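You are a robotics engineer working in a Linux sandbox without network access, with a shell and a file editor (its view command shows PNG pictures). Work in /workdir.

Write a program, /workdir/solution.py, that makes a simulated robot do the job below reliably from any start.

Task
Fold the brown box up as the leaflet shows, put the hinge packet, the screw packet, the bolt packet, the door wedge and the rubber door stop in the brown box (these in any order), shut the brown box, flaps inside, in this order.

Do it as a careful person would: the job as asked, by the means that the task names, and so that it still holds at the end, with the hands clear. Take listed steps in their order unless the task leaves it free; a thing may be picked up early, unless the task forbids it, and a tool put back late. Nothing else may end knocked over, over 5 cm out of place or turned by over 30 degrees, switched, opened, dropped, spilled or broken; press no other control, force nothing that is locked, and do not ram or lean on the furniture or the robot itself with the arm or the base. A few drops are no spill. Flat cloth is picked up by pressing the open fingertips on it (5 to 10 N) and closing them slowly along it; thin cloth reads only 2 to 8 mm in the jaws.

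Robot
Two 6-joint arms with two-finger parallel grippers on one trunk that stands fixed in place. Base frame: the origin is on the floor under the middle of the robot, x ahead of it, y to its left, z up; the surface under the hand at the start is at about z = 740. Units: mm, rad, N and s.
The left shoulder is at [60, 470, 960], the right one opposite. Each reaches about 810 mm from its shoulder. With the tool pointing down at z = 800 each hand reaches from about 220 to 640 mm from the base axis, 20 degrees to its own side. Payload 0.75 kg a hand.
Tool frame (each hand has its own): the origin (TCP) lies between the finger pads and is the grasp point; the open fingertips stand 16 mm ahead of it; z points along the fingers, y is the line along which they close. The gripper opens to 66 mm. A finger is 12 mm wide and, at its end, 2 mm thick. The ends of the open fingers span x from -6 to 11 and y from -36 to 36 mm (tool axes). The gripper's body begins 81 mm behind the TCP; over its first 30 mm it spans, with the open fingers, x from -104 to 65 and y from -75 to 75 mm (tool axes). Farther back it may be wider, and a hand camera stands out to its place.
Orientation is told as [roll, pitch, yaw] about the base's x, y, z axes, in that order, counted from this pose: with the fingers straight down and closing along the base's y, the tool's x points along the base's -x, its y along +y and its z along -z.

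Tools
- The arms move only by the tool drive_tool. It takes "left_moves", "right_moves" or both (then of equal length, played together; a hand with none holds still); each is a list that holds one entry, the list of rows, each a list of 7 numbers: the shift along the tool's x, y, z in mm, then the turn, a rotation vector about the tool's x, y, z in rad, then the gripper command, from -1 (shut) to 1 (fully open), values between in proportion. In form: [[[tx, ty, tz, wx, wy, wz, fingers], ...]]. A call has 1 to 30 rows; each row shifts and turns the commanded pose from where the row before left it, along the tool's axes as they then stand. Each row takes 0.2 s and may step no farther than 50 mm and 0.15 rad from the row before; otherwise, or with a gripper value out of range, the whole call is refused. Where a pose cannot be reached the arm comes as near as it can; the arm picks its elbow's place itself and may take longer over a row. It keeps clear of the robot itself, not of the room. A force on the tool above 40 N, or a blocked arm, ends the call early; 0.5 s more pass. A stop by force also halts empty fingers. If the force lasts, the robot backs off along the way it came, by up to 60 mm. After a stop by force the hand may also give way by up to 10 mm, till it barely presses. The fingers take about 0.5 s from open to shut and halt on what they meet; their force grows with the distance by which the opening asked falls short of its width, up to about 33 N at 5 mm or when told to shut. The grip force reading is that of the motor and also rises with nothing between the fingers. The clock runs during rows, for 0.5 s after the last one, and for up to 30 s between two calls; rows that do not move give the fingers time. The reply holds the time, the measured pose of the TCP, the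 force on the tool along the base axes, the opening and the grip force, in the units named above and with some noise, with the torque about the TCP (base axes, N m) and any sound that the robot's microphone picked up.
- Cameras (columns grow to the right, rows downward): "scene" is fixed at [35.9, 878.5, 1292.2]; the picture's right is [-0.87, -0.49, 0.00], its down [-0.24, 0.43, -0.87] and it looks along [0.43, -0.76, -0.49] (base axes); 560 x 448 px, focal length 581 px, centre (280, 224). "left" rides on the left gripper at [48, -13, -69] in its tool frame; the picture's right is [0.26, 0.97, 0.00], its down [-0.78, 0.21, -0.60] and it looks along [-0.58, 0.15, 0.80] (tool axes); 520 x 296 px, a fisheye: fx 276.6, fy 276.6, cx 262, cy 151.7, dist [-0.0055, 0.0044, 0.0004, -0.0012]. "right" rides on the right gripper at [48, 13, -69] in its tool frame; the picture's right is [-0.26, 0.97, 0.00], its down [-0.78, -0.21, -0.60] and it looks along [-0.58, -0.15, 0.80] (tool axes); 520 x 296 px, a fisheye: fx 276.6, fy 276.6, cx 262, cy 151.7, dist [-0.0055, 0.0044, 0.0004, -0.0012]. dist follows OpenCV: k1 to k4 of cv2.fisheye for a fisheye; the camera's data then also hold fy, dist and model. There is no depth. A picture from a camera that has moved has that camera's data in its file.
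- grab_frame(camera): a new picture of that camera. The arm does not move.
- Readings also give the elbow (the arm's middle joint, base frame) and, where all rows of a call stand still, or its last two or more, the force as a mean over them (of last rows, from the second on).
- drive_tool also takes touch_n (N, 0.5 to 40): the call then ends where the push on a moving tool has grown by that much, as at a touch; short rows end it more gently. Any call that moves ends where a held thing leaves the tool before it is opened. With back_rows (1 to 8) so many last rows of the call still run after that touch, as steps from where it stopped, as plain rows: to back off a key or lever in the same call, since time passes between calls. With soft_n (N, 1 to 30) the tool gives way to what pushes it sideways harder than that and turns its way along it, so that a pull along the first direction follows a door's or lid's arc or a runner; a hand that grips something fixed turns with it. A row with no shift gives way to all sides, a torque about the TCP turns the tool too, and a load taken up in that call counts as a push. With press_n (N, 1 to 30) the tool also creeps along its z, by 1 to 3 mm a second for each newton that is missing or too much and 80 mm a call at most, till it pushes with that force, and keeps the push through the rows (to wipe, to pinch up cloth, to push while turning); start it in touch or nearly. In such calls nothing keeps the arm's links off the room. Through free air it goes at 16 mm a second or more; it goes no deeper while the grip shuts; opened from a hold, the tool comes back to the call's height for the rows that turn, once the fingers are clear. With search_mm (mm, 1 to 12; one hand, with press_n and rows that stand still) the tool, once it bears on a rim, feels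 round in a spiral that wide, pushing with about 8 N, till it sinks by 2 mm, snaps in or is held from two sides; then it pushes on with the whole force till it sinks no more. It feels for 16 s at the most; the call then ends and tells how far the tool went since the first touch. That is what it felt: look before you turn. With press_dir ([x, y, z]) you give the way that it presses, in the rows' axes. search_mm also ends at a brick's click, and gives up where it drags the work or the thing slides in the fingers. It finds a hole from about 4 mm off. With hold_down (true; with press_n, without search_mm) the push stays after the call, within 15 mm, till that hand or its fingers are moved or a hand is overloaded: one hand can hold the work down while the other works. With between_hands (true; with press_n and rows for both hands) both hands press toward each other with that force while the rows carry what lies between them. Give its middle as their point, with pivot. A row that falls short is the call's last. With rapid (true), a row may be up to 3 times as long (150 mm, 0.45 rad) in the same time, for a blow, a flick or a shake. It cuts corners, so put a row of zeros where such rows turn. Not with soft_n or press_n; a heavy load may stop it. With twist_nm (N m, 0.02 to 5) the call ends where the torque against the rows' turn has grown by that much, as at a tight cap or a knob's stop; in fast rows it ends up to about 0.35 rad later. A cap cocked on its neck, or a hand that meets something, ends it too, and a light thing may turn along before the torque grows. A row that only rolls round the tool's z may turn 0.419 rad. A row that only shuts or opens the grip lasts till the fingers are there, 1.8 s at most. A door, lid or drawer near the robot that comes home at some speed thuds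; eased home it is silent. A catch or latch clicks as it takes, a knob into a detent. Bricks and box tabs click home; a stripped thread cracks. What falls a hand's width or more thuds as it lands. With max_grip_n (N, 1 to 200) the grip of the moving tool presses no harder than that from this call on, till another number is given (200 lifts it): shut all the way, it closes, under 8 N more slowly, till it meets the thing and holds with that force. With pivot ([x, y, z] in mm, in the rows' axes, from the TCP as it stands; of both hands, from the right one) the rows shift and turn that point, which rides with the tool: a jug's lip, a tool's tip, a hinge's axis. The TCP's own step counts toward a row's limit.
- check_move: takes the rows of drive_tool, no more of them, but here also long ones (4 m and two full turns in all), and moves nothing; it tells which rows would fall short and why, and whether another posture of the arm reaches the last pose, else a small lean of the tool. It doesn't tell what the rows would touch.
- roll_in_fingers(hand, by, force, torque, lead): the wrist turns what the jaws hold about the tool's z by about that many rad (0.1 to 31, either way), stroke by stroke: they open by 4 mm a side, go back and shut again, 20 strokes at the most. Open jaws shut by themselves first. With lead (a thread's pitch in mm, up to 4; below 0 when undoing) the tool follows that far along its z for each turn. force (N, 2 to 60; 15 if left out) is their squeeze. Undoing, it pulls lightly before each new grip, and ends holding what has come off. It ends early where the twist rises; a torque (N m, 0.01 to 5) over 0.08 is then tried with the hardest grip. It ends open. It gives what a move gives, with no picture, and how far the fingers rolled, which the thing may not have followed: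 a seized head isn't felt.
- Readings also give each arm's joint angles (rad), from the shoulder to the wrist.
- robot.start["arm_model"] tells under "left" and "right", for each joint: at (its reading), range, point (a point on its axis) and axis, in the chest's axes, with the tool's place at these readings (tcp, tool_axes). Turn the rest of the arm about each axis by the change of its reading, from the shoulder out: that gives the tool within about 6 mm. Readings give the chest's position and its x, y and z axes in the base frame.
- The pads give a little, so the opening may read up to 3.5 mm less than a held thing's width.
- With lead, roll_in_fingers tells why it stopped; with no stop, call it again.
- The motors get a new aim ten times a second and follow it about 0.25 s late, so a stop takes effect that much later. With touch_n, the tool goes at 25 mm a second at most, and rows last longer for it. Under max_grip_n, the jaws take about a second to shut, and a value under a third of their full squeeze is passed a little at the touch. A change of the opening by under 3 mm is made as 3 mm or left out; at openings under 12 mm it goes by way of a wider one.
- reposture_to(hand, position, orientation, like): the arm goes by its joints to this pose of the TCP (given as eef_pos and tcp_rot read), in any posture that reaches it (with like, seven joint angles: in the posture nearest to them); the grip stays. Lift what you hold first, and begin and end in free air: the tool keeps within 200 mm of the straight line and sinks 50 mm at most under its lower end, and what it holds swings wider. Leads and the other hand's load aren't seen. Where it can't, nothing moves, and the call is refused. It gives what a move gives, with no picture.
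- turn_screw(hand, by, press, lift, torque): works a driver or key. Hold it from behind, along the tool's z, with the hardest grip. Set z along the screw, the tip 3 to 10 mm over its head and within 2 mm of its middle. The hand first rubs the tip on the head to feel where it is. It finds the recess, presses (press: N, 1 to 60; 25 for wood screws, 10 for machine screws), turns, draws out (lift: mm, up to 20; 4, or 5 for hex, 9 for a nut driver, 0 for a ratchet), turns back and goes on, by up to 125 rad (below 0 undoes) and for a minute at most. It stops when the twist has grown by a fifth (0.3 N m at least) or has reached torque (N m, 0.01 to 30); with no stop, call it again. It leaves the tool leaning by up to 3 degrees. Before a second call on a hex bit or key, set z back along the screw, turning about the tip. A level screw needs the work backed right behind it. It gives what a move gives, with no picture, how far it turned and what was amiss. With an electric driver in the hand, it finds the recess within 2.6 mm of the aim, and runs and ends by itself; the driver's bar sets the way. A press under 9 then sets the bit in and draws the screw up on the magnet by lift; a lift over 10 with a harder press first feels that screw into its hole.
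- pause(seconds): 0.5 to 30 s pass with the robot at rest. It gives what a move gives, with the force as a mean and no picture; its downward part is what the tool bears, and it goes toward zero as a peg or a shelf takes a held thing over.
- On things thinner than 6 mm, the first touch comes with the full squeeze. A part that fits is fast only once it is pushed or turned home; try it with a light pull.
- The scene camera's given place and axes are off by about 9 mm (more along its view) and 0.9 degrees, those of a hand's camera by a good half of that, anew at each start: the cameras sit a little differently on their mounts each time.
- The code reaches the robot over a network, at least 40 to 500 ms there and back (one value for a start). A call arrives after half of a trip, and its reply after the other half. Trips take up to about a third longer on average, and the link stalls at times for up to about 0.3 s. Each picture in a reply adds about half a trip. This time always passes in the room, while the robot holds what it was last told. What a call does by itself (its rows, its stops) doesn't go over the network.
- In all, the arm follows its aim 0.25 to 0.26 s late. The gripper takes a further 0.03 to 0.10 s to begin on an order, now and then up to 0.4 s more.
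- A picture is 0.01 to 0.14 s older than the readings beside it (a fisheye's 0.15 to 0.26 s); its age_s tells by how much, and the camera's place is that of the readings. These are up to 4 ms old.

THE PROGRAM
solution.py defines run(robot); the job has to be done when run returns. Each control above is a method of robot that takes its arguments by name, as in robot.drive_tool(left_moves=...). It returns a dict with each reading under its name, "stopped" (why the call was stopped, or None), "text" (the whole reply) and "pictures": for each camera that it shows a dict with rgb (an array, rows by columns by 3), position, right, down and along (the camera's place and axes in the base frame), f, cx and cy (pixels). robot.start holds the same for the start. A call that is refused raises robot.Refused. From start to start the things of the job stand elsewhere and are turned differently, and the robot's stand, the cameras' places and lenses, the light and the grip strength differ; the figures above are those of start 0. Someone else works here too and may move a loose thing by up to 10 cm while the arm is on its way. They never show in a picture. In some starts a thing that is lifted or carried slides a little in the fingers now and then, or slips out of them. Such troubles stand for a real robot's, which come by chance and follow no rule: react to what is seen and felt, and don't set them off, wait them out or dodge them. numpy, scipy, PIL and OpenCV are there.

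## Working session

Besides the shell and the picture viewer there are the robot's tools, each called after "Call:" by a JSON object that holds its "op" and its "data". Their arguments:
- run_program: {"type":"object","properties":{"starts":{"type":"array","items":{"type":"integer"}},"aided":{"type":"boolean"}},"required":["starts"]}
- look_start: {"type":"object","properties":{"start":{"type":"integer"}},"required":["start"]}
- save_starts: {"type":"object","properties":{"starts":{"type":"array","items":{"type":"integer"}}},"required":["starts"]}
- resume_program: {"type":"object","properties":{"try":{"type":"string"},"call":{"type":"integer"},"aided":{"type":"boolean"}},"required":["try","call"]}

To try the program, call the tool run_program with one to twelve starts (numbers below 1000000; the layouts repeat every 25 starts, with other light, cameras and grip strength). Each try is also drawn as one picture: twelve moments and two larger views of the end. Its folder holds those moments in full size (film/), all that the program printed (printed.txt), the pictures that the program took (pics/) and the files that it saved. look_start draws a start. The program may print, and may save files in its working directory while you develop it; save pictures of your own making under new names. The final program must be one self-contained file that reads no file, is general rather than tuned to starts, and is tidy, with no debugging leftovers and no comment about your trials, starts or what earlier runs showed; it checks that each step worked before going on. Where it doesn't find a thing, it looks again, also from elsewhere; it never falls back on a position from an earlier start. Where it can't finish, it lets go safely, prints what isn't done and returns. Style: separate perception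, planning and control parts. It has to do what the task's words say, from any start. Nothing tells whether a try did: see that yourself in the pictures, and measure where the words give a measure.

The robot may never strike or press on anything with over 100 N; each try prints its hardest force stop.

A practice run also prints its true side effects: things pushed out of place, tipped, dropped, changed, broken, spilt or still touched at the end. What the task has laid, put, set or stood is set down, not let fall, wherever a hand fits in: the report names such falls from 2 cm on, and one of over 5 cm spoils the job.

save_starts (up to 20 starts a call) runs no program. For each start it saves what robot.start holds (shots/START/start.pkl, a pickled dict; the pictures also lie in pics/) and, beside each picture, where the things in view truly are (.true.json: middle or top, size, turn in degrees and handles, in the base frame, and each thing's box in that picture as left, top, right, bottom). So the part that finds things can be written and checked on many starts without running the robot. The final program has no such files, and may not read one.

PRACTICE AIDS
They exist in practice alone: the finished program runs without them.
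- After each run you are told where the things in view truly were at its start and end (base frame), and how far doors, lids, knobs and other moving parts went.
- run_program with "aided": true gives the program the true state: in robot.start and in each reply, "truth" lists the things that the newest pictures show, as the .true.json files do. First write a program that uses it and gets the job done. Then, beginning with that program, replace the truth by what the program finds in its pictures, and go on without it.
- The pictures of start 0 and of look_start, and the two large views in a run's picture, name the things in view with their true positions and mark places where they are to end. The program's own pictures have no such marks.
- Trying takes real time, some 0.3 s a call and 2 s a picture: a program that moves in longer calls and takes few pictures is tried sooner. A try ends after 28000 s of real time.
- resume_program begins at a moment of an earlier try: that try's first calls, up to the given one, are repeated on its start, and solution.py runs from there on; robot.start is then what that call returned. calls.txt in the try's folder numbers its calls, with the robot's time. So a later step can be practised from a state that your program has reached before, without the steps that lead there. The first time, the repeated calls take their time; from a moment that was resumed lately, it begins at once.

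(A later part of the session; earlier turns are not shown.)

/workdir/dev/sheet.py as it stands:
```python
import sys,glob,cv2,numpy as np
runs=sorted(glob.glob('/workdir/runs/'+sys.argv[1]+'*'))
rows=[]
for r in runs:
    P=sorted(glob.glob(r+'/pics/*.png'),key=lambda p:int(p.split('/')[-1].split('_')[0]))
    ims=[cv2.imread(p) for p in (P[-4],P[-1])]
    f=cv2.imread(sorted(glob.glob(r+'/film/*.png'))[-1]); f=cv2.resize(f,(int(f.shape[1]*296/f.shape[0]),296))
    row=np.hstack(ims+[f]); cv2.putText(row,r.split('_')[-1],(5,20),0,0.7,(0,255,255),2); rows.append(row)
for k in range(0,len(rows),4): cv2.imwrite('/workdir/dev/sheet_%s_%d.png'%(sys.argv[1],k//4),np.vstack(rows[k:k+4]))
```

Call:
{"op": "run_program", "data": {"starts": [121,124,125,126,127,128,129,130,131,132,133], "aided": false}}

```text
start 121: the program ran to its end; ended at 1539 s after 610 calls; force stops 0; side effects: none; picture: runs/083_start121/film.png
truly, at the start (base frame, mm): brown box middle [386.0, 104.0, 741.0], turned 166.0 degrees; hinge packet middle [233.0, 410.0, 749.0], turned 26.0 degrees; brown box inside top [385.0, 103.0, 743.0], turned 166.0 degrees; screw packet middle [353.0, 493.0, 750.0], turned 166.0 degrees; bolt packet middle [489.0, 394.0, 749.0], turned 20.0 degrees; door wedge middle [379.0, -322.0, 750.0], turned 88.0 degrees; rubber door stop middle [483.0, -353.0, 750.0], turned -86.0 degrees; brown box back wall middle [360.0, 2.0, 741.0], turned to -0.0 degrees (shut 90.0, open 0.0); brown box lid middle [336.0, -96.0, 741.0], turned to 0.0 degrees (shut 90.0, open 0.0); brown box right back ear middle [234.0, 34.0, 741.0], turned to 0.0 degrees (shut 90.0, open 0.0); brown box right lid wing middle [218.0, -69.0, 741.0], turned to 0.0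 degrees (shut 90.0, open 0.0); brown box left back ear middle [487.0, -29.0, 741.0], turned to 0.0 degrees (shut 90.0, open 0.0); brown box left lid wing middle [452.0, -128.0, 741.0], turned to 0.0 degrees (shut 90.0, open 0.0); brown box inner wall middle [424.0, 260.0, 741.0], turned to -0.0 degrees (shut 90.0, open 0.0); brown box lid flap middle [312.0, -189.0, 741.0], turned to 0.0 degrees (shut 90.0, open 0.0); brown box right side middle [259.0, 136.0, 741.0], turned to 0.0 degrees (shut 90.0, open 0.0)
truly, at the end (base frame, mm): brown box middle [404.0, -8.0, 741.0], turned 177.0 degrees; brown box inside top [404.0, -10.0, 743.0], turned 177.0 degrees; brown box wall top middle [408.0, 70.0, 790.0], turned to 89.8 degrees (shut 90.0, open 0.0); brown box back wall middle [399.0, -91.0, 766.0], turned to 87.3 degrees (shut 90.0, open 0.0); brown box front wall middle [408.0, 74.0, 766.0], turned to 89.4 degrees (shut 90.0, open 0.0); brown box lid flap middle [407.0, 62.0, 771.0], turned to 87.4 degrees (shut 90.0, open 0.0); brown box lid middle [403.0, -15.0, 790.0], turned to 92.1 degrees (shut 90.0, open 0.0)
truly, parts that move: brown box back wall turns from 90 (shut) to 0 (open) degrees: -0 at the start, -1.7 to 90.5 on the way, 87.3 at the end; brown box lid turns from 90 (shut) to 0 (open) degrees: 0 at the start, -0.6 to 92.5 on the way, 92.1 at the end; brown box right back ear turns from 90 (shut) to 0 (open) degrees: 0 at the start, -31.4 to 161.2 on the way, 89.4 at the end; brown box right lid wing turns from 90 (shut) to 0 (open) degrees: 0 at the start, 0 to 172 on the way, 96 at the end; brown box left back ear turns from 90 (shut) to 0 (open) degrees: 0 at the start, -26.9 to 157.9 on the way, 89.4 at the end; brown box left lid wing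 turns from 90 (shut) to 0 (open) degrees: 0 at the start, 0 to 172 on the way, 96.4 at the end; brown box inner wall turns from 90 (shut) to 0 (open) degrees: -0 at the start, -1.2 to 109.8 on the way, 89.4 at the end; brown box lid flap turns from 90 (shut) to 0 (open) degrees: 0 at the start, 0 to 129.5 on the way, 87.4 at the end
the door wedge cannot be made out where it was set down in the box
the door wedge cannot be made out where it was set down in the box

start 124: the program ran to its end; ended at 1300 s after 510 calls; force stops 0; side effects: none; picture: runs/083_start124/film.png
truly, at the start (base frame, mm): brown box middle [458.0, 38.0, 741.0], turned 165.0 degrees; hinge packet middle [429.0, 379.0, 749.0], turned 146.0 degrees; brown box inside top [458.0, 37.0, 743.0], turned 165.0 degrees; screw packet middle [535.0, 305.0, 750.0], turned -151.0 degrees; bolt packet middle [244.0, 422.0, 749.0], turned 70.0 degrees; door wedge middle [395.0, -388.0, 750.0], turned -118.0 degrees; rubber door stop middle [582.0, -386.0, 750.0], turned -121.0 degrees; brown box right lid wing middle [288.0, -133.0, 741.0], turned to 0.0 degrees (shut 90.0, open 0.0); brown box right back ear middle [305.0, -29.0, 741.0], turned to 0.0 degrees (shut 90.0, open 0.0); brown box lid middle [405.0, -161.0, 741.0], turned to 0.0 degrees (shut 90.0, open 0.0); brown box back wall middle [431.0, -64.0, 741.0], turned to -0.0 degrees (shut 90.0, open 0.0); brown box right front ear middle [360.0, 176.0, 741.0], turned to -0.0 degrees (shut 90.0, open 0.0); brown box right side middle [332.0, 72.0, 741.0], turned to 0.0 degrees (shut 90.0, open 0.0); brown box lid flap middle [380.0, -254.0, 741.0], turned to 0.0 degrees (shut 90.0, open 0.0); brown box left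 lid wing middle [520.0, -195.0, 741.0], turned to 0.0 degrees (shut 90.0, open 0.0); brown box left back ear middle [557.0, -97.0, 741.0], turned to 0.0 degrees (shut 90.0, open 0.0)
truly, at the end (base frame, mm): brown box middle [384.0, 17.0, 741.0], turned 180.0 degrees; brown box inside top [384.0, 15.0, 743.0], turned 180.0 degrees; brown box wall top middle [384.0, 95.0, 790.0], turned to 88.4 degrees (shut 90.0, open 0.0); brown box front wall middle [384.0, 99.0, 766.0], turned to 89.4 degrees (shut 90.0, open 0.0); brown box inner wall middle [384.0, 91.0, 766.0], turned to 90.7 degrees (shut 90.0, open 0.0); brown box back wall middle [384.0, -66.0, 766.0], turned to 87.5 degrees (shut 90.0, open 0.0); brown box lid middle [384.0, 10.0, 787.0], turned to 94.3 degrees (shut 90.0, open 0.0); brown box right side middle [278.0, 17.0, 766.0], turned to 90.2 degrees (shut 90.0, open 0.0); brown box right lid wing middle [285.0, 12.0, 769.0], turned to 98.2 degrees (shut 90.0, open 0.0)
truly, parts that move: brown box right lid wing turns from 90 (shut) to 0 (open) degrees: 0 at the start, 0 to 172 on the way, 98.2 at the end; brown box right back ear turns from 90 (shut) to 0 (open) degrees: 0 at the start, -30.2 to 160.6 on the way, 89.4 at the end; brown box lid turns from 90 (shut) to 0 (open) degrees: 0 at the start, -0.6 to 94.3 on the way, 94.3 at the end; brown box back wall turns from 90 (shut) to 0 (open) degrees: -0 at the start, -1.2 to 90.5 on the way, 87.5 at the end; brown box right front ear turns from 90 (shut) to 0 (open) degrees: -0 at the start, -30 to 158.4 on the way, 89.6 at the end; brown box right side turns from 90 (shut) to 0 (open) degrees: 0 at the start, 0 to 149.9 on the way, 90.2 at the end; brown box lid flap turns from 90 (shut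) to 0 (open) degrees: 0 at the start, 0 to 133.8 on the way, 85.4 at the end; brown box left lid wing turns from 90 (shut) to 0 (open) degrees: 0 at the start, 0 to 172 on the way, 95.8 at the end

start 125: the program ran to its end; ended at 1377 s after 536 calls; force stops 0; side effects: none; picture: runs/083_start125/film.png
truly, at the start (base frame, mm): brown box middle [407.0, 149.0, 741.0], turned -158.0 degrees; hinge packet middle [522.0, 496.0, 749.0], turned -24.0 degrees; brown box inside top [408.0, 147.0, 743.0], turned -158.0 degrees; screw packet middle [566.0, 350.0, 750.0], turned 66.0 degrees; bolt packet middle [383.0, 396.0, 749.0], turned 146.0 degrees; door wedge middle [301.0, -199.0, 750.0], turned 104.0 degrees; rubber door stop middle [459.0, -302.0, 750.0], turned -62.0 degrees; brown box right back ear middle [325.0, 3.0, 741.0], turned to 0.0 degrees (shut 90.0, open 0.0); brown box right lid wing middle [373.0, -90.0, 741.0], turned to 0.0 degrees (shut 90.0, open 0.0); brown box back wall middle [446.0, 50.0, 741.0], turned to -0.0 degrees (shut 90.0, open 0.0); brown box lid middle [484.0, -43.0, 741.0], turned to 0.0 degrees (shut 90.0, open 0.0); brown box right side middle [286.0, 100.0, 741.0], turned to 0.0 degrees (shut 90.0, open 0.0); brown box lid flap middle [519.0, -132.0, 741.0], turned to 0.0 degrees (shut 90.0, open 0.0); brown box left front ear middle [489.0, 297.0, 741.0], turned to -0.0 degrees (shut 90.0, open 0.0); brown box inner wall middle [348.0, 297.0, 741.0], turned to -0.0 degrees (shut 90.0, open 0.0); brown box wall top middle [358.0, 272.0, 741.0], turned to -0.0 degrees (shut 90.0, open 0.0)
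truly, at the end (base frame, mm): brown box middle [406.0, 6.0, 741.0], turned 180.0 degrees; brown box inside top [406.0, 4.0, 743.0], turned 180.0 degrees; brown box wall top middle [406.0, 84.0, 790.0], turned to 88.9 degrees (shut 90.0, open 0.0); brown box front wall middle [406.0, 87.0, 766.0], turned to 89.4 degrees (shut 90.0, open 0.0); brown box inner wall middle [406.0, 80.0, 766.0], turned to 90.2 degrees (shut 90.0, open 0.0); brown box back wall middle [406.0, -77.0, 766.0], turned to 87.5 degrees (shut 90.0, open 0.0); brown box lid flap middle [406.0, 76.0, 766.0], turned to 85.9 degrees (shut 90.0, open 0.0); brown box lid middle [406.0, -1.0, 788.0], turned to 93.8 degrees (shut 90.0, open 0.0)
truly, parts that move: brown box right back ear turns from 90 (shut) to 0 (open) degrees: 0 at the start, -30.9 to 160.5 on the way, 89.4 at the end; brown box right lid wing turns from 90 (shut) to 0 (open) degrees: 0 at the start, 0 to 170.3 on the way, 93.1 at the end; brown box back wall turns from 90 (shut) to 0 (open) degrees: -0 at the start, -0.9 to 90.5 on the way, 87.5 at the end; brown box lid turns from 90 (shut) to 0 (open) degrees: 0 at the start, -0.8 to 93.8 on the way, 93.8 at the end; brown box right side turns from 90 (shut) to 0 (open) degrees: 0 at the start, 0 to 150.1 on the way, 89.9 at the end; brown box lid flap turns from 90 (shut) to 0 (open) degrees: 0 at the start, 0 to 128.4 on the way, 85.9 at the end; brown box left front ear turns from 90 (shut) to 0 (open) degrees: -0 at the start, -26.1 to 157.5 on the way, 89.6 at the end; brown box inner wall turns from 90 (shut) to 0 (open) degrees: -0 at the start, -1.3 to 109.2 on the way, 90.2 at the end

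start 126: the program ran to its end; ended at 1319 s after 522 calls; force stops 0; side effects: none; picture: runs/083_start126/film.png
truly, at the start (base frame, mm): brown box middle [392.0, 84.0, 741.0], turned 177.0 degrees; hinge packet middle [570.0, 295.0, 749.0], turned -146.0 degrees; brown box inside top [392.0, 82.0, 743.0], turned 177.0 degrees; screw packet middle [291.0, 302.0, 750.0], turned 88.0 degrees; bolt packet middle [578.0, 415.0, 749.0], turned -106.0 degrees; door wedge middle [432.0, -498.0, 750.0], turned -154.0 degrees; rubber door stop middle [324.0, -282.0, 750.0], turned 58.0 degrees; brown box back wall middle [386.0, -22.0, 741.0], turned to -0.0 degrees (shut 90.0, open 0.0); brown box lid middle [380.0, -122.0, 741.0], turned to 0.0 degrees (shut 90.0, open 0.0); brown box right back ear middle [255.0, -13.0, 741.0], turned to 0.0 degrees (shut 90.0, open 0.0); brown box right lid wing middle [259.0, -118.0, 741.0], turned to 0.0 degrees (shut 90.0, open 0.0); brown box front wall middle [398.0, 190.0, 741.0], turned to -0.0 degrees (shut 90.0, open 0.0); brown box wall top middle [400.0, 217.0, 741.0], turned to -0.0 degrees (shut 90.0, open 0.0); brown box inner wall middle [401.0, 244.0, 741.0], turned to -0.0 degrees (shut 90.0, open 0.0); brown box lid flap middle [374.0, -218.0, 741.0], turned to 0.0 degrees (shut 90.0, open 0.0); brown box left lid wing middle [500.0, -132.0, 741.0], turned to 0.0 degrees (shut 90.0, open 0.0)
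truly, at the end (base frame, mm): brown box middle [397.0, 1.0, 741.0], turned 178.0 degrees; brown box inside top [397.0, 0.0, 743.0], turned 178.0 degrees; brown box wall top middle [400.0, 80.0, 790.0], turned to 88.1 degrees (shut 90.0, open 0.0); brown box back wall middle [393.0, -81.0, 766.0], turned to 87.5 degrees (shut 90.0, open 0.0); brown box front wall middle [400.0, 83.0, 766.0], turned to 89.4 degrees (shut 90.0, open 0.0); brown box inner wall middle [400.0, 76.0, 766.0], turned to 91.1 degrees (shut 90.0, open 0.0); brown box lid flap middle [400.0, 71.0, 767.0], turned to 86.0 degrees (shut 90.0, open 0.0); brown box lid middle [396.0, -6.0, 788.0], turned to 93.7 degrees (shut 90.0, open 0.0)
truly, parts that move: brown box back wall turns from 90 (shut) to 0 (open) degrees: -0 at the start, -2.7 to 90.5 on the way, 87.5 at the end; brown box lid turns from 90 (shut) to 0 (open) degrees: 0 at the start, -0.8 to 93.7 on the way, 93.7 at the end; brown box right back ear turns from 90 (shut) to 0 (open) degrees: 0 at the start, -30.4 to 162.1 on the way, 89.4 at the end; brown box right lid wing turns from 90 (shut) to 0 (open) degrees: 0 at the start, 0 to 172 on the way, 94.6 at the end; brown box front wall turns from 90 (shut) to 0 (open) degrees: -0 at the start, -0.2 to 90.4 on the way, 89.4 at the end; brown box wall top turns from 90 (shut) to 0 (open) degrees: -0 at the start, -0.1 to 101.5 on the way, 88.1 at the end; brown box inner wall turns from 90 (shut) to 0 (open) degrees: -0 at the start, -1.4 to 110.7 on the way, 91.1 at the end; brown box lid flap turns from 90 (shut) to 0 (open) degrees: 0 at the start, 0 to 128.3 on the way, 86 at the end

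start 127: the program ran to its end; ended at 1450 s after 530 calls; force stops 0; side effects: none; picture: runs/083_start127/film.png
truly, at the start (base frame, mm): brown box middle [426.0, -146.0, 741.0], turned 33.0 degrees; hinge packet middle [515.0, 300.0, 749.0], turned -39.0 degrees; brown box inside top [425.0, -145.0, 743.0], turned 33.0 degrees; screw packet middle [663.0, 267.0, 750.0], turned 45.0 degrees; bolt packet middle [329.0, 359.0, 749.0], turned 79.0 degrees; door wedge middle [449.0, -466.0, 750.0], turned 81.0 degrees; rubber door stop middle [376.0, -403.0, 750.0], turned -92.0 degrees; brown box left side middle [316.0, -217.0, 741.0], turned to 0.0 degrees (shut 90.0, open 0.0); brown box back wall middle [368.0, -58.0, 741.0], turned to -0.0 degrees (shut 90.0, open 0.0); brown box front wall middle [483.0, -235.0, 741.0], turned to -0.0 degrees (shut 90.0, open 0.0); brown box right lid wing middle [414.0, 95.0, 741.0], turned to 0.0 degrees (shut 90.0, open 0.0); brown box left back ear middle [259.0, -129.0, 741.0], turned to 0.0 degrees (shut 90.0, open 0.0); brown box lid middle [314.0, 27.0, 741.0], turned to -0.0 degrees (shut 90.0, open 0.0); brown box lid flap middle [262.0, 108.0, 741.0], turned to 0.0 degrees (shut 90.0, open 0.0); brown box left front ear middle [374.0, -307.0, 741.0], turned to -0.0 degrees (shut 90.0, open 0.0); brown box wall top middle [498.0, -258.0, 741.0], turned to -0.0 degrees (shut 90.0, open 0.0)
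truly, at the end (base frame, mm): brown box middle [420.0, -4.0, 741.0], turned -1.0 degrees; hinge packet middle [475.0, 19.0, 752.0], turned 89.0 degrees; brown box inside top [420.0, -2.0, 743.0], turned -1.0 degrees; screw packet middle [366.0, 27.0, 753.0], turned -91.0 degrees; bolt packet middle [420.0, 21.0, 752.0], turned 91.0 degrees; door wedge middle [447.0, -43.0, 753.0], turned -178.0 degrees; rubber door stop middle [363.0, -39.0, 753.0], turned -94.0 degrees; brown box wall top middle [419.0, -82.0, 790.0], turned to 89.7 degrees (shut 90.0, open 0.0); brown box left front ear middle [342.0, -81.0, 766.0], turned to 89.6 degrees (shut 90.0, open 0.0); brown box front wall middle [419.0, -86.0, 766.0], turned to 89.4 degrees (shut 90.0, open 0.0); brown box left back ear middle [342.0, 76.0, 765.0], turned to 89.4 degrees (shut 90.0, open 0.0); brown box back wall middle [421.0, 79.0, 766.0], turned to 87.5 degrees (shut 90.0, open 0.0); brown box inner wall middle [419.0, -79.0, 766.0], turned to 89.5 degrees (shut 90.0, open 0.0); brown box lid flap middle [419.0, -74.0, 765.0], turned to 85.5 degrees (shut 90.0, open 0.0); brown box right back ear middle [501.0, 73.0, 766.0], turned to 89.4 degrees (shut 90.0, open 0.0); brown box lid middle [420.0, 3.0, 787.0], turned to 94.2 degrees (shut 90.0, open 0.0)
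truly, parts that move: brown box left side turns from 90 (shut) to 0 (open) degrees: 0 at the start, 0 to 150.4 on the way, 90 at the end; brown box back wall turns from 90 (shut) to 0 (open) degrees: -0 at the start, -2.9 to 90.5 on the way, 87.5 at the end; brown box front wall turns from 90 (shut) to 0 (open) degrees: -0 at the start, -0.2 to 90.5 on the way, 89.4 at the end; brown box right lid wing turns from 90 (shut) to 0 (open) degrees: 0 at the start, 0 to 172 on the way, 96.3 at the end; brown box left back ear turns from 90 (shut) to 0 (open) degrees: 0 at the start, -32 to 159.6 on the way, 89.4 at the end; brown box lid turns from 90 (shut) to 0 (open) degrees: -0 at the start, -0.6 to 94.3 on the way, 94.2 at the end; brown box lid flap turns from 90 (shut) to 0 (open) degrees: 0 at the start, 0 to 138.1 on the way, 85.5 at the end; brown box left front ear turns from 90 (shut) to 0 (open) degrees: -0 at the start, -31.7 to 160.5 on the way, 89.6 at the end

start 128: the program ran to its end; ended at 1424 s after 547 calls; force stops 0; side effects: none; picture: runs/083_start128/film.png
truly, at the start (base frame, mm): brown box middle [444.0, 56.0, 741.0], turned -169.0 degrees; hinge packet middle [354.0, 363.0, 749.0], turned -36.0 degrees; brown box inside top [444.0, 54.0, 743.0], turned -169.0 degrees; screw packet middle [721.0, 342.0, 750.0], turned 64.0 degrees; bolt packet middle [482.0, 441.0, 749.0], turned -136.0 degrees; door wedge middle [379.0, -326.0, 750.0], turned -25.0 degrees; rubber door stop middle [381.0, -403.0, 750.0], turned -149.0 degrees; brown box inner wall middle [412.0, 213.0, 741.0], turned to -0.0 degrees (shut 90.0, open 0.0); brown box wall top middle [418.0, 186.0, 741.0], turned to -0.0 degrees (shut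 90.0, open 0.0); brown box front wall middle [423.0, 160.0, 741.0], turned to -0.0 degrees (shut 90.0, open 0.0); brown box left front ear middle [551.0, 187.0, 741.0], turned to -0.0 degrees (shut 90.0, open 0.0); brown box right back ear middle [337.0, -73.0, 741.0], turned to 0.0 degrees (shut 90.0, open 0.0); brown box right side middle [316.0, 30.0, 741.0], turned to 0.0 degrees (shut 90.0, open 0.0); brown box right front ear middle [295.0, 136.0, 741.0], turned to -0.0 degrees (shut 90.0, open 0.0); brown box right lid wing middle [367.0, -173.0, 741.0], turned to 0.0 degrees (shut 90.0, open 0.0); brown box left side middle [572.0, 82.0, 741.0], turned to 0.0 degrees (shut 90.0, open 0.0)
truly, at the end (base frame, mm): brown box middle [397.0, -9.0, 741.0], turned 177.0 degrees; brown box inside top [397.0, -11.0, 743.0], turned 177.0 degrees; brown box back wall middle [393.0, -92.0, 766.0], turned to 87.5 degrees (shut 90.0, open 0.0); brown box wall top middle [402.0, 69.0, 790.0], turned to 90.1 degrees (shut 90.0, open 0.0); brown box front wall middle [402.0, 72.0, 766.0], turned to 89.4 degrees (shut 90.0, open 0.0); brown box inner wall middle [402.0, 65.0, 766.0], turned to 89.1 degrees (shut 90.0, open 0.0); brown box lid flap middle [401.0, 61.0, 766.0], turned to 86.0 degrees (shut 90.0, open 0.0); brown box lid middle [397.0, -16.0, 788.0], turned to 93.7 degrees (shut 90.0, open 0.0)
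truly, parts that move: brown box inner wall turns from 90 (shut) to 0 (open) degrees: -0 at the start, -1.4 to 109.9 on the way, 89.1 at the end; brown box wall top turns from 90 (shut) to 0 (open) degrees: -0 at the start, -0 to 101.6 on the way, 90.1 at the end; brown box front wall turns from 90 (shut) to 0 (open) degrees: -0 at the start, -0.2 to 90.6 on the way, 89.4 at the end; brown box left front ear turns from 90 (shut) to 0 (open) degrees: -0 at the start, -26.4 to 160.3 on the way, 89.6 at the end; brown box right back ear turns from 90 (shut) to 0 (open) degrees: 0 at the start, -31.3 to 160.7 on the way, 89.4 at the end; brown box right side turns from 90 (shut) to 0 (open) degrees: 0 at the start, 0 to 150.3 on the way, 90.2 at the end; brown box right front ear turns from 90 (shut) to 0 (open) degrees: -0 at the start, -31 to 160.4 on the way, 89.6 at the end; brown box right lid wing turns from 90 (shut) to 0 (open) degrees: 0 at the start, 0 to 169.8 on the way, 94.6 at the end
packing the fittings: the door wedge is not in the fingers

start 129: the program ran to its end; ended at 1466 s after 538 calls; force stops 0; side effects: none; picture: runs/083_start129/film.png
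truly, at the start (base frame, mm): brown box middle [459.0, 131.0, 741.0], turned -177.0 degrees; hinge packet middle [354.0, 348.0, 749.0], turned 21.0 degrees; brown box inside top [460.0, 129.0, 743.0], turned -177.0 degrees; screw packet middle [558.0, 423.0, 750.0], turned 46.0 degrees; bolt packet middle [632.0, 296.0, 749.0], turned 2.0 degrees; door wedge middle [474.0, -320.0, 750.0], turned 117.0 degrees; rubber door stop middle [345.0, -352.0, 750.0], turned 109.0 degrees; brown box right lid wing middle [350.0, -85.0, 741.0], turned to 0.0 degrees (shut 90.0, open 0.0); brown box right back ear middle [334.0, 19.0, 741.0], turned to 0.0 degrees (shut 90.0, open 0.0); brown box right front ear middle [324.0, 231.0, 741.0], turned to -0.0 degrees (shut 90.0, open 0.0); brown box lid middle [470.0, -75.0, 741.0], turned to 0.0 degrees (shut 90.0, open 0.0); brown box lid flap middle [474.0, -171.0, 741.0], turned to 0.0 degrees (shut 90.0, open 0.0); brown box front wall middle [454.0, 236.0, 741.0], turned to -0.0 degrees (shut 90.0, open 0.0); brown box right side middle [329.0, 124.0, 741.0], turned to 0.0 degrees (shut 90.0, open 0.0); brown box wall top middle [453.0, 264.0, 741.0], turned to -0.0 degrees (shut 90.0, open 0.0); brown box inner wall middle [452.0, 290.0, 741.0], turned to -0.0 degrees (shut 90.0, open 0.0)
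truly, at the end (base frame, mm): brown box middle [402.0, 11.0, 741.0], turned -180.0 degrees; brown box inside top [402.0, 10.0, 743.0], turned -180.0 degrees; brown box wall top middle [401.0, 90.0, 790.0], turned to 88.5 degrees (shut 90.0, open 0.0); brown box front wall middle [401.0, 93.0, 766.0], turned to 89.4 degrees (shut 90.0, open 0.0); brown box inner wall middle [401.0, 86.0, 766.0], turned to 90.7 degrees (shut 90.0, open 0.0); brown box right back ear middle [322.0, -67.0, 766.0], turned to 89.4 degrees (shut 90.0, open 0.0); brown box back wall middle [402.0, -71.0, 766.0], turned to 87.5 degrees (shut 90.0, open 0.0); brown box lid middle [402.0, 4.0, 787.0], turned to 94.3 degrees (shut 90.0, open 0.0)
truly, parts that move: brown box right lid wing turns from 90 (shut) to 0 (open) degrees: 0 at the start, 0 to 172 on the way, 97.6 at the end; brown box right back ear turns from 90 (shut) to 0 (open) degrees: 0 at the start, -33 to 161.1 on the way, 89.4 at the end; brown box right front ear turns from 90 (shut) to 0 (open) degrees: -0 at the start, -32.7 to 159.5 on the way, 89.6 at the end; brown box lid turns from 90 (shut) to 0 (open) degrees: 0 at the start, -0.6 to 94.3 on the way, 94.3 at the end; brown box lid flap turns from 90 (shut) to 0 (open) degrees: 0 at the start, 0 to 133 on the way, 85.4 at the end; brown box front wall turns from 90 (shut) to 0 (open) degrees: -0 at the start, -0.2 to 90.6 on the way, 89.4 at the end; brown box right side turns from 90 (shut) to 0 (open) degrees: 0 at the start, 0 to 150.7 on the way, 89.7 at the end; brown box wall top turns from 90 (shut) to 0 (open) degrees: -0 at the start, -0 to 102.9 on the way, 88.5 at the end
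packing the fittings: the door wedge is not in the fingers

start 130: the program ran to its end; ended at 1711 s after 622 calls; force stops 0; side effects: none; picture: runs/083_start130/film.png
truly, at the start (base frame, mm): brown box middle [449.0, -17.0, 741.0], turned 7.0 degrees; hinge packet middle [346.0, 353.0, 749.0], turned 73.0 degrees; brown box inside top [449.0, -15.0, 743.0], turned 7.0 degrees; screw packet middle [462.0, 401.0, 750.0], turned -91.0 degrees; bolt packet middle [706.0, 257.0, 749.0], turned -14.0 degrees; door wedge middle [566.0, -321.0, 750.0], turned 132.0 degrees; rubber door stop middle [365.0, -448.0, 750.0], turned -143.0 degrees; brown box lid middle [424.0, 188.0, 741.0], turned to 0.0 degrees (shut 90.0, open 0.0); brown box left lid wing middle [304.0, 176.0, 741.0], turned to 0.0 degrees (shut 90.0, open 0.0); brown box lid flap middle [412.0, 283.0, 741.0], turned to 0.0 degrees (shut 90.0, open 0.0); brown box back wall middle [436.0, 88.0, 741.0], turned to -0.0 degrees (shut 90.0, open 0.0); brown box left front ear middle [332.0, -140.0, 741.0], turned to -0.0 degrees (shut 90.0, open 0.0); brown box left back ear middle [307.0, 72.0, 741.0], turned to 0.0 degrees (shut 90.0, open 0.0); brown box right lid wing middle [543.0, 205.0, 741.0], turned to 0.0 degrees (shut 90.0, open 0.0); brown box left side middle [319.0, -33.0, 741.0], turned to 0.0 degrees (shut 90.0, open 0.0); brown box front wall middle [462.0, -122.0, 741.0], turned to -0.0 degrees (shut 90.0, open 0.0)
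truly, at the end (base frame, mm): brown box middle [407.0, -7.0, 741.0], turned -4.0 degrees; hinge packet middle [463.0, 13.0, 752.0], turned -94.0 degrees; brown box inside top [407.0, -5.0, 743.0], turned -4.0 degrees; screw packet middle [356.0, 28.0, 753.0], turned -93.0 degrees; bolt packet middle [786.0, 202.0, 749.0], turned -15.0 degrees; door wedge middle [434.0, -46.0, 753.0], turned 177.0 degrees; rubber door stop middle [348.0, -31.0, 753.0], turned -147.0 degrees; brown box lid flap middle [425.0, 227.0, 882.0], turned to 70.8 degrees (shut 90.0, open 0.0); brown box left lid wing middle [321.0, 173.0, 832.0], turned to 97.3 degrees (shut 90.0, open 0.0); brown box lid middle [421.0, 174.0, 816.0], turned to 4.0 degrees (shut 90.0, open 0.0); brown box right lid wing middle [520.0, 158.0, 832.0], turned to 96.2 degrees (shut 90.0, open 0.0); brown box wall top middle [401.0, -85.0, 790.0], turned to 88.0 degrees (shut 90.0, open 0.0); brown box back wall middle [415.0, 94.0, 755.0], turned to 34.2 degrees (shut 90.0, open 0.0); brown box left back ear middle [334.0, 79.0, 766.0], turned to 85.5 degrees (shut 90.0, open 0.0); brown box front wall middle [401.0, -89.0, 766.0], turned to 89.4 degrees (shut 90.0, open 0.0); brown box inner wall middle [401.0, -81.0, 766.0], turned to 91.2 degrees (shut 90.0, open 0.0)
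truly, parts that move: brown box lid turns from 90 (shut) to 0 (open) degrees: 0 at the start, -0.6 to 18.9 on the way, 4 at the end; brown box left lid wing turns from 90 (shut) to 0 (open) degrees: 0 at the start, 0 to 172 on the way, 97.3 at the end; brown box lid flap turns from 90 (shut) to 0 (open) degrees: 0 at the start, 0 to 134.4 on the way, 70.8 at the end; brown box back wall turns from 90 (shut) to 0 (open) degrees: -0 at the start, -2.5 to 36.2 on the way, 34.2 at the end; brown box left front ear turns from 90 (shut) to 0 (open) degrees: -0 at the start, -32.5 to 163.2 on the way, 89.6 at the end; brown box left back ear turns from 90 (shut) to 0 (open) degrees: 0 at the start, -32.8 to 160.4 on the way, 85.5 at the end; brown box right lid wing turns from 90 (shut) to 0 (open) degrees: 0 at the start, 0 to 172 on the way, 96.2 at the end; brown box left side turns from 90 (shut) to 0 (open) degrees: 0 at the start, 0 to 150.6 on the way, 89.8 at the end
moving the bolt packet aside: the bolt packet is not in the fingers
moving the bolt packet aside: the left hand cannot reach
moving the bolt packet aside: the left hand cannot reach
packing the fittings: the left hand cannot reach
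packing the fittings: the left hand cannot reach
packing the fittings: the left hand cannot reach
packing the fittings: the left hand cannot reach
packing the fittings: the left hand cannot reach
packing the fittings: the left hand cannot reach
packing the fittings: the left hand cannot reach
packing the fittings: the left hand cannot reach
packing the fittings: the left hand cannot reach
packing the fittings: the left hand cannot reach
packing the fittings: the left hand cannot reach
packing the fittings: the left hand cannot reach
packing the fittings: the left hand cannot reach
packing the fittings: the left hand cannot reach
packing the fittings: the left hand cannot reach
packing the fittings: the left hand cannot reach
packing the fittings: the left hand cannot reach
Stopped: packing the fittings did not succeed. Not done: put the fittings in the box; shut the box

start 131: the program ran to its end; ended at 1474 s after 572 calls; force stops 3, the hardest at 47 N; side effects: none; picture: runs/083_start131/film.png
truly, at the start (base frame, mm): brown box middle [388.0, 30.0, 741.0], turned -171.0 degrees; hinge packet middle [333.0, 364.0, 749.0], turned -179.0 degrees; brown box inside top [388.0, 28.0, 743.0], turned -171.0 degrees; screw packet middle [515.0, 355.0, 750.0], turned -168.0 degrees; bolt packet middle [590.0, 448.0, 749.0], turned -107.0 degrees; door wedge middle [495.0, -326.0, 750.0], turned -97.0 degrees; rubber door stop middle [568.0, -359.0, 750.0], turned 53.0 degrees; brown box inner wall middle [362.0, 188.0, 741.0], turned to -0.0 degrees (shut 90.0, open 0.0); brown box wall top middle [366.0, 161.0, 741.0], turned to -0.0 degrees (shut 90.0, open 0.0); brown box front wall middle [371.0, 134.0, 741.0], turned to -0.0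 degrees (shut 90.0, open 0.0); brown box left front ear middle [499.0, 157.0, 741.0], turned to -0.0 degrees (shut 90.0, open 0.0); brown box right back ear middle [276.0, -95.0, 741.0], turned to 0.0 degrees (shut 90.0, open 0.0); brown box back wall middle [405.0, -75.0, 741.0], turned to -0.0 degrees (shut 90.0, open 0.0); brown box right lid wing middle [303.0, -196.0, 741.0], turned to 0.0 degrees (shut 90.0, open 0.0); brown box lid middle [422.0, -174.0, 741.0], turned to 0.0 degrees (shut 90.0, open 0.0); brown box right front ear middle [242.0, 115.0, 741.0], turned to -0.0 degrees (shut 90.0, open 0.0)
truly, at the end (base frame, mm): brown box middle [384.0, 11.0, 741.0], turned -179.0 degrees; brown box inside top [384.0, 9.0, 743.0], turned -179.0 degrees; brown box wall top middle [382.0, 89.0, 790.0], turned to 87.9 degrees (shut 90.0, open 0.0); brown box front wall middle [382.0, 93.0, 766.0], turned to 89.4 degrees (shut 90.0, open 0.0); brown box inner wall middle [382.0, 86.0, 766.0], turned to 91.3 degrees (shut 90.0, open 0.0); brown box back wall middle [386.0, -72.0, 766.0], turned to 87.7 degrees (shut 90.0, open 0.0); brown box right back ear middle [306.0, -69.0, 766.0], turned to 89.4 degrees (shut 90.0, open 0.0)
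truly, parts that move: brown box inner wall turns from 90 (shut) to 0 (open) degrees: -0 at the start, -1.5 to 110.8 on the way, 91.3 at the end; brown box wall top turns from 90 (shut) to 0 (open) degrees: -0 at the start, -0 to 101.1 on the way, 87.9 at the end; brown box front wall turns from 90 (shut) to 0 (open) degrees: -0 at the start, -0.2 to 101 on the way, 89.4 at the end; brown box left front ear turns from 90 (shut) to 0 (open) degrees: -0 at the start, -25.4 to 157.7 on the way, 89.6 at the end; brown box right back ear turns from 90 (shut) to 0 (open) degrees: 0 at the start, -31.4 to 161 on the way, 89.4 at the end; brown box back wall turns from 90 (shut) to 0 (open) degrees: -0 at the start, -0.7 to 90.5 on the way, 87.7 at the end; brown box right lid wing turns from 90 (shut) to 0 (open) degrees: 0 at the start, 0 to 172 on the way, 98.2 at the end; brown box lid turns from 90 (shut) to 0 (open) degrees: 0 at the start, -0.8 to 94.9 on the way, 94.8 at the end
rolling the front wall till its tabs click home: stopped in row 6 (left hand): the force on the tool passed its limit at 47 N (the readings are from after the stop); the commanded pose is now the measured one
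rolling the front wall till its tabs click home: stopped in row 7 (left hand): the force on the tool passed its limit at 43 N (the readings are from after the stop); the commanded pose is now the measured one
rolling the front wall till its tabs click home: stopped in row 1 (left hand): the force on the tool passed its limit at 40 N (the readings are from after the stop); the commanded pose is now the measured one

start 132: the program ran to its end; ended at 1451 s after 536 calls; force stops 0; side effects: none; picture: runs/083_start132/film.png
truly, at the start (base frame, mm): brown box middle [365.0, 61.0, 741.0], turned 172.0 degrees; hinge packet middle [319.0, 301.0, 749.0], turned 156.0 degrees; brown box inside top [364.0, 60.0, 743.0], turned 172.0 degrees; screw packet middle [467.0, 426.0, 750.0], turned -70.0 degrees; bolt packet middle [558.0, 371.0, 749.0], turned 24.0 degrees; door wedge middle [357.0, -349.0, 750.0], turned -62.0 degrees; rubber door stop middle [243.0, -314.0, 750.0], turned 87.0 degrees; brown box back wall middle [350.0, -43.0, 741.0], turned to -0.0 degrees (shut 90.0, open 0.0); brown box inner wall middle [386.0, 220.0, 741.0], turned to -0.0 degrees (shut 90.0, open 0.0); brown box lid middle [337.0, -143.0, 741.0], turned to 0.0 degrees (shut 90.0, open 0.0); brown box wall top middle [382.0, 193.0, 741.0], turned to -0.0 degrees (shut 90.0, open 0.0); brown box left back ear middle [480.0, -60.0, 741.0], turned to 0.0 degrees (shut 90.0, open 0.0); brown box right back ear middle [221.0, -25.0, 741.0], turned to 0.0 degrees (shut 90.0, open 0.0); brown box front wall middle [379.0, 166.0, 741.0], turned to -0.0 degrees (shut 90.0, open 0.0); brown box left lid wing middle [456.0, -162.0, 741.0], turned to 0.0 degrees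 (shut 90.0, open 0.0); brown box right lid wing middle [217.0, -130.0, 741.0], turned to 0.0 degrees (shut 90.0, open 0.0)
truly, at the end (base frame, mm): brown box middle [411.0, 8.0, 741.0], turned -179.0 degrees; brown box inside top [411.0, 6.0, 743.0], turned -179.0 degrees; brown box wall top middle [410.0, 87.0, 790.0], turned to 89.9 degrees (shut 90.0, open 0.0); brown box front wall middle [410.0, 90.0, 766.0], turned to 89.4 degrees (shut 90.0, open 0.0); brown box inner wall middle [410.0, 83.0, 766.0], turned to 89.2 degrees (shut 90.0, open 0.0); brown box lid flap middle [410.0, 78.0, 769.0], turned to 86.8 degrees (shut 90.0, open 0.0); brown box back wall middle [413.0, -75.0, 766.0], turned to 87.4 degrees (shut 90.0, open 0.0); brown box lid middle [412.0, 1.0, 789.0], turned to 92.9 degrees (shut 90.0, open 0.0)
truly, parts that move: brown box back wall turns from 90 (shut) to 0 (open) degrees: -0 at the start, -2.8 to 90.5 on the way, 87.4 at the end; brown box inner wall turns from 90 (shut) to 0 (open) degrees: -0 at the start, -1.4 to 109 on the way, 89.2 at the end; brown box lid turns from 90 (shut) to 0 (open) degrees: 0 at the start, -0.7 to 92.9 on the way, 92.9 at the end; brown box wall top turns from 90 (shut) to 0 (open) degrees: -0 at the start, -0 to 105.2 on the way, 89.9 at the end; brown box left back ear turns from 90 (shut) to 0 (open) degrees: 0 at the start, -27.8 to 158 on the way, 89.4 at the end; brown box right back ear turns from 90 (shut) to 0 (open) degrees: 0 at the start, -31.8 to 159.2 on the way, 89.4 at the end; brown box front wall turns from 90 (shut) to 0 (open) degrees: -0 at the start, -0.2 to 90.6 on the way, 89.4 at the end; brown box left lid wing turns from 90 (shut) to 0 (open) degrees: 0 at the start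, 0 to 172 on the way, 95.1 at the end

start 133: the program ran to its end; ended at 1439 s after 539 calls; force stops 0; side effects: none; picture: runs/083_start133/film.png
truly, at the start (base frame, mm): brown box middle [390.0, 88.0, 741.0], turned -160.0 degrees; hinge packet middle [436.0, 354.0, 749.0], turned -124.0 degrees; brown box inside top [390.0, 86.0, 743.0], turned -160.0 degrees; screw packet middle [653.0, 197.0, 750.0], turned -65.0 degrees; bolt packet middle [308.0, 430.0, 749.0], turned -119.0 degrees; door wedge middle [496.0, -337.0, 750.0], turned 88.0 degrees; rubber door stop middle [384.0, -344.0, 750.0], turned -95.0 degrees; brown box right back ear middle [303.0, -56.0, 741.0], turned to 0.0 degrees (shut 90.0, open 0.0); brown box right side middle [267.0, 43.0, 741.0], turned to 0.0 degrees (shut 90.0, open 0.0); brown box right lid wing middle [348.0, -150.0, 741.0], turned to 0.0 degrees (shut 90.0, open 0.0); brown box back wall middle [426.0, -12.0, 741.0], turned to -0.0 degrees (shut 90.0, open 0.0); brown box left front ear middle [476.0, 233.0, 741.0], turned to -0.0 degrees (shut 90.0, open 0.0); brown box lid middle [461.0, -106.0, 741.0], turned to 0.0 degrees (shut 90.0, open 0.0); brown box inner wall middle [335.0, 238.0, 741.0], turned to -0.0 degrees (shut 90.0, open 0.0); brown box wall top middle [344.0, 213.0, 741.0], turned to -0.0 degrees (shut 90.0, open 0.0); brown box front wall middle [353.0, 187.0, 741.0], turned to -0.0 degrees (shut 90.0, open 0.0)
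truly, at the end (base frame, mm): brown box middle [407.0, 20.0, 741.0], turned -178.0 degrees; brown box inside top [407.0, 18.0, 743.0], turned -178.0 degrees; brown box wall top middle [404.0, 98.0, 790.0], turned to 88.9 degrees (shut 90.0, open 0.0); brown box front wall middle [404.0, 102.0, 766.0], turned to 89.4 degrees (shut 90.0, open 0.0); brown box lid flap middle [405.0, 90.0, 771.0], turned to 87.3 degrees (shut 90.0, open 0.0); brown box back wall middle [410.0, -63.0, 766.0], turned to 87.4 degrees (shut 90.0, open 0.0); brown box lid middle [407.0, 13.0, 790.0], turned to 92.3 degrees (shut 90.0, open 0.0); brown box right lid wing middle [307.0, 12.0, 772.0], turned to 94.4 degrees (shut 90.0, open 0.0); brown box right side middle [301.0, 16.0, 766.0], turned to 90.6 degrees (shut 90.0, open 0.0)
truly, parts that move: brown box right back ear turns from 90 (shut) to 0 (open) degrees: 0 at the start, -30.8 to 160.2 on the way, 89.4 at the end; brown box right side turns from 90 (shut) to 0 (open) degrees: 0 at the start, 0 to 150.1 on the way, 90.6 at the end; brown box right lid wing turns from 90 (shut) to 0 (open) degrees: 0 at the start, 0 to 169 on the way, 94.4 at the end; brown box back wall turns from 90 (shut) to 0 (open) degrees: -0 at the start, -3.1 to 90.5 on the way, 87.4 at the end; brown box left front ear turns from 90 (shut) to 0 (open) degrees: -0 at the start, -27.3 to 158.7 on the way, 89.6 at the end; brown box lid turns from 90 (shut) to 0 (open) degrees: 0 at the start, -0.6 to 92.8 on the way, 92.3 at the end; brown box inner wall turns from 90 (shut) to 0 (open) degrees: -0 at the start, -1.4 to 108.8 on the way, 90.2 at the end; brown box wall top turns from 90 (shut) to 0 (open) degrees: -0 at the start, -0 to 102.7 on the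 way, 88.9 at the end
```

```bash
cd /workdir; for d in runs/082*; do echo $d; cut -c1-160 $d/printed.txt | head -8; done; python3 dev/sheet.py 082; ls dev/sheet_082*
```

```text
runs/082*cut: 'runs/082*/printed.txt': No such file or directory
ls: cannot access 'dev/sheet_082*': No such file or directory
```

```bash
cd /workdir; timeout 60 python3 dev/sheet.py 083; ls dev/sheet_083*; for d in runs/083*; do echo $d; cut -c1-160 $d/printed.txt | head -3; done; cmp solution.py dev/solution_B6.py && echo same
```

```text
dev/sheet_083_0.png
dev/sheet_083_1.png
dev/sheet_083_2.png
runs/083_start121
the door wedge cannot be made out where it was set down in the box
the door wedge cannot be made out where it was set down in the box
runs/083_start124
runs/083_start125
runs/083_start126
runs/083_start127
runs/083_start128
packing the fittings: the door wedge is not in the fingers
runs/083_start129
packing the fittings: the door wedge is not in the fingers
runs/083_start130
moving the bolt packet aside: the bolt packet is not in the fingers
moving the bolt packet aside: the left hand cannot reach
moving the bolt packet aside: the left hand cannot reach
runs/083_start131
rolling the front wall till its tabs click home: stopped in row 6 (left hand): the force on the tool passed its limit at 47 N (the readings are from after the s
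rolling the front wall till its tabs click home: stopped in row 7 (left hand): the force on the tool passed its limit at 43 N (the readings are from after the s
rolling the front wall till its tabs click home: stopped in row 1 (left hand): the force on the tool passed its limit at 40 N (the readings are from after the s
runs/083_start132
runs/083_start133
same
```

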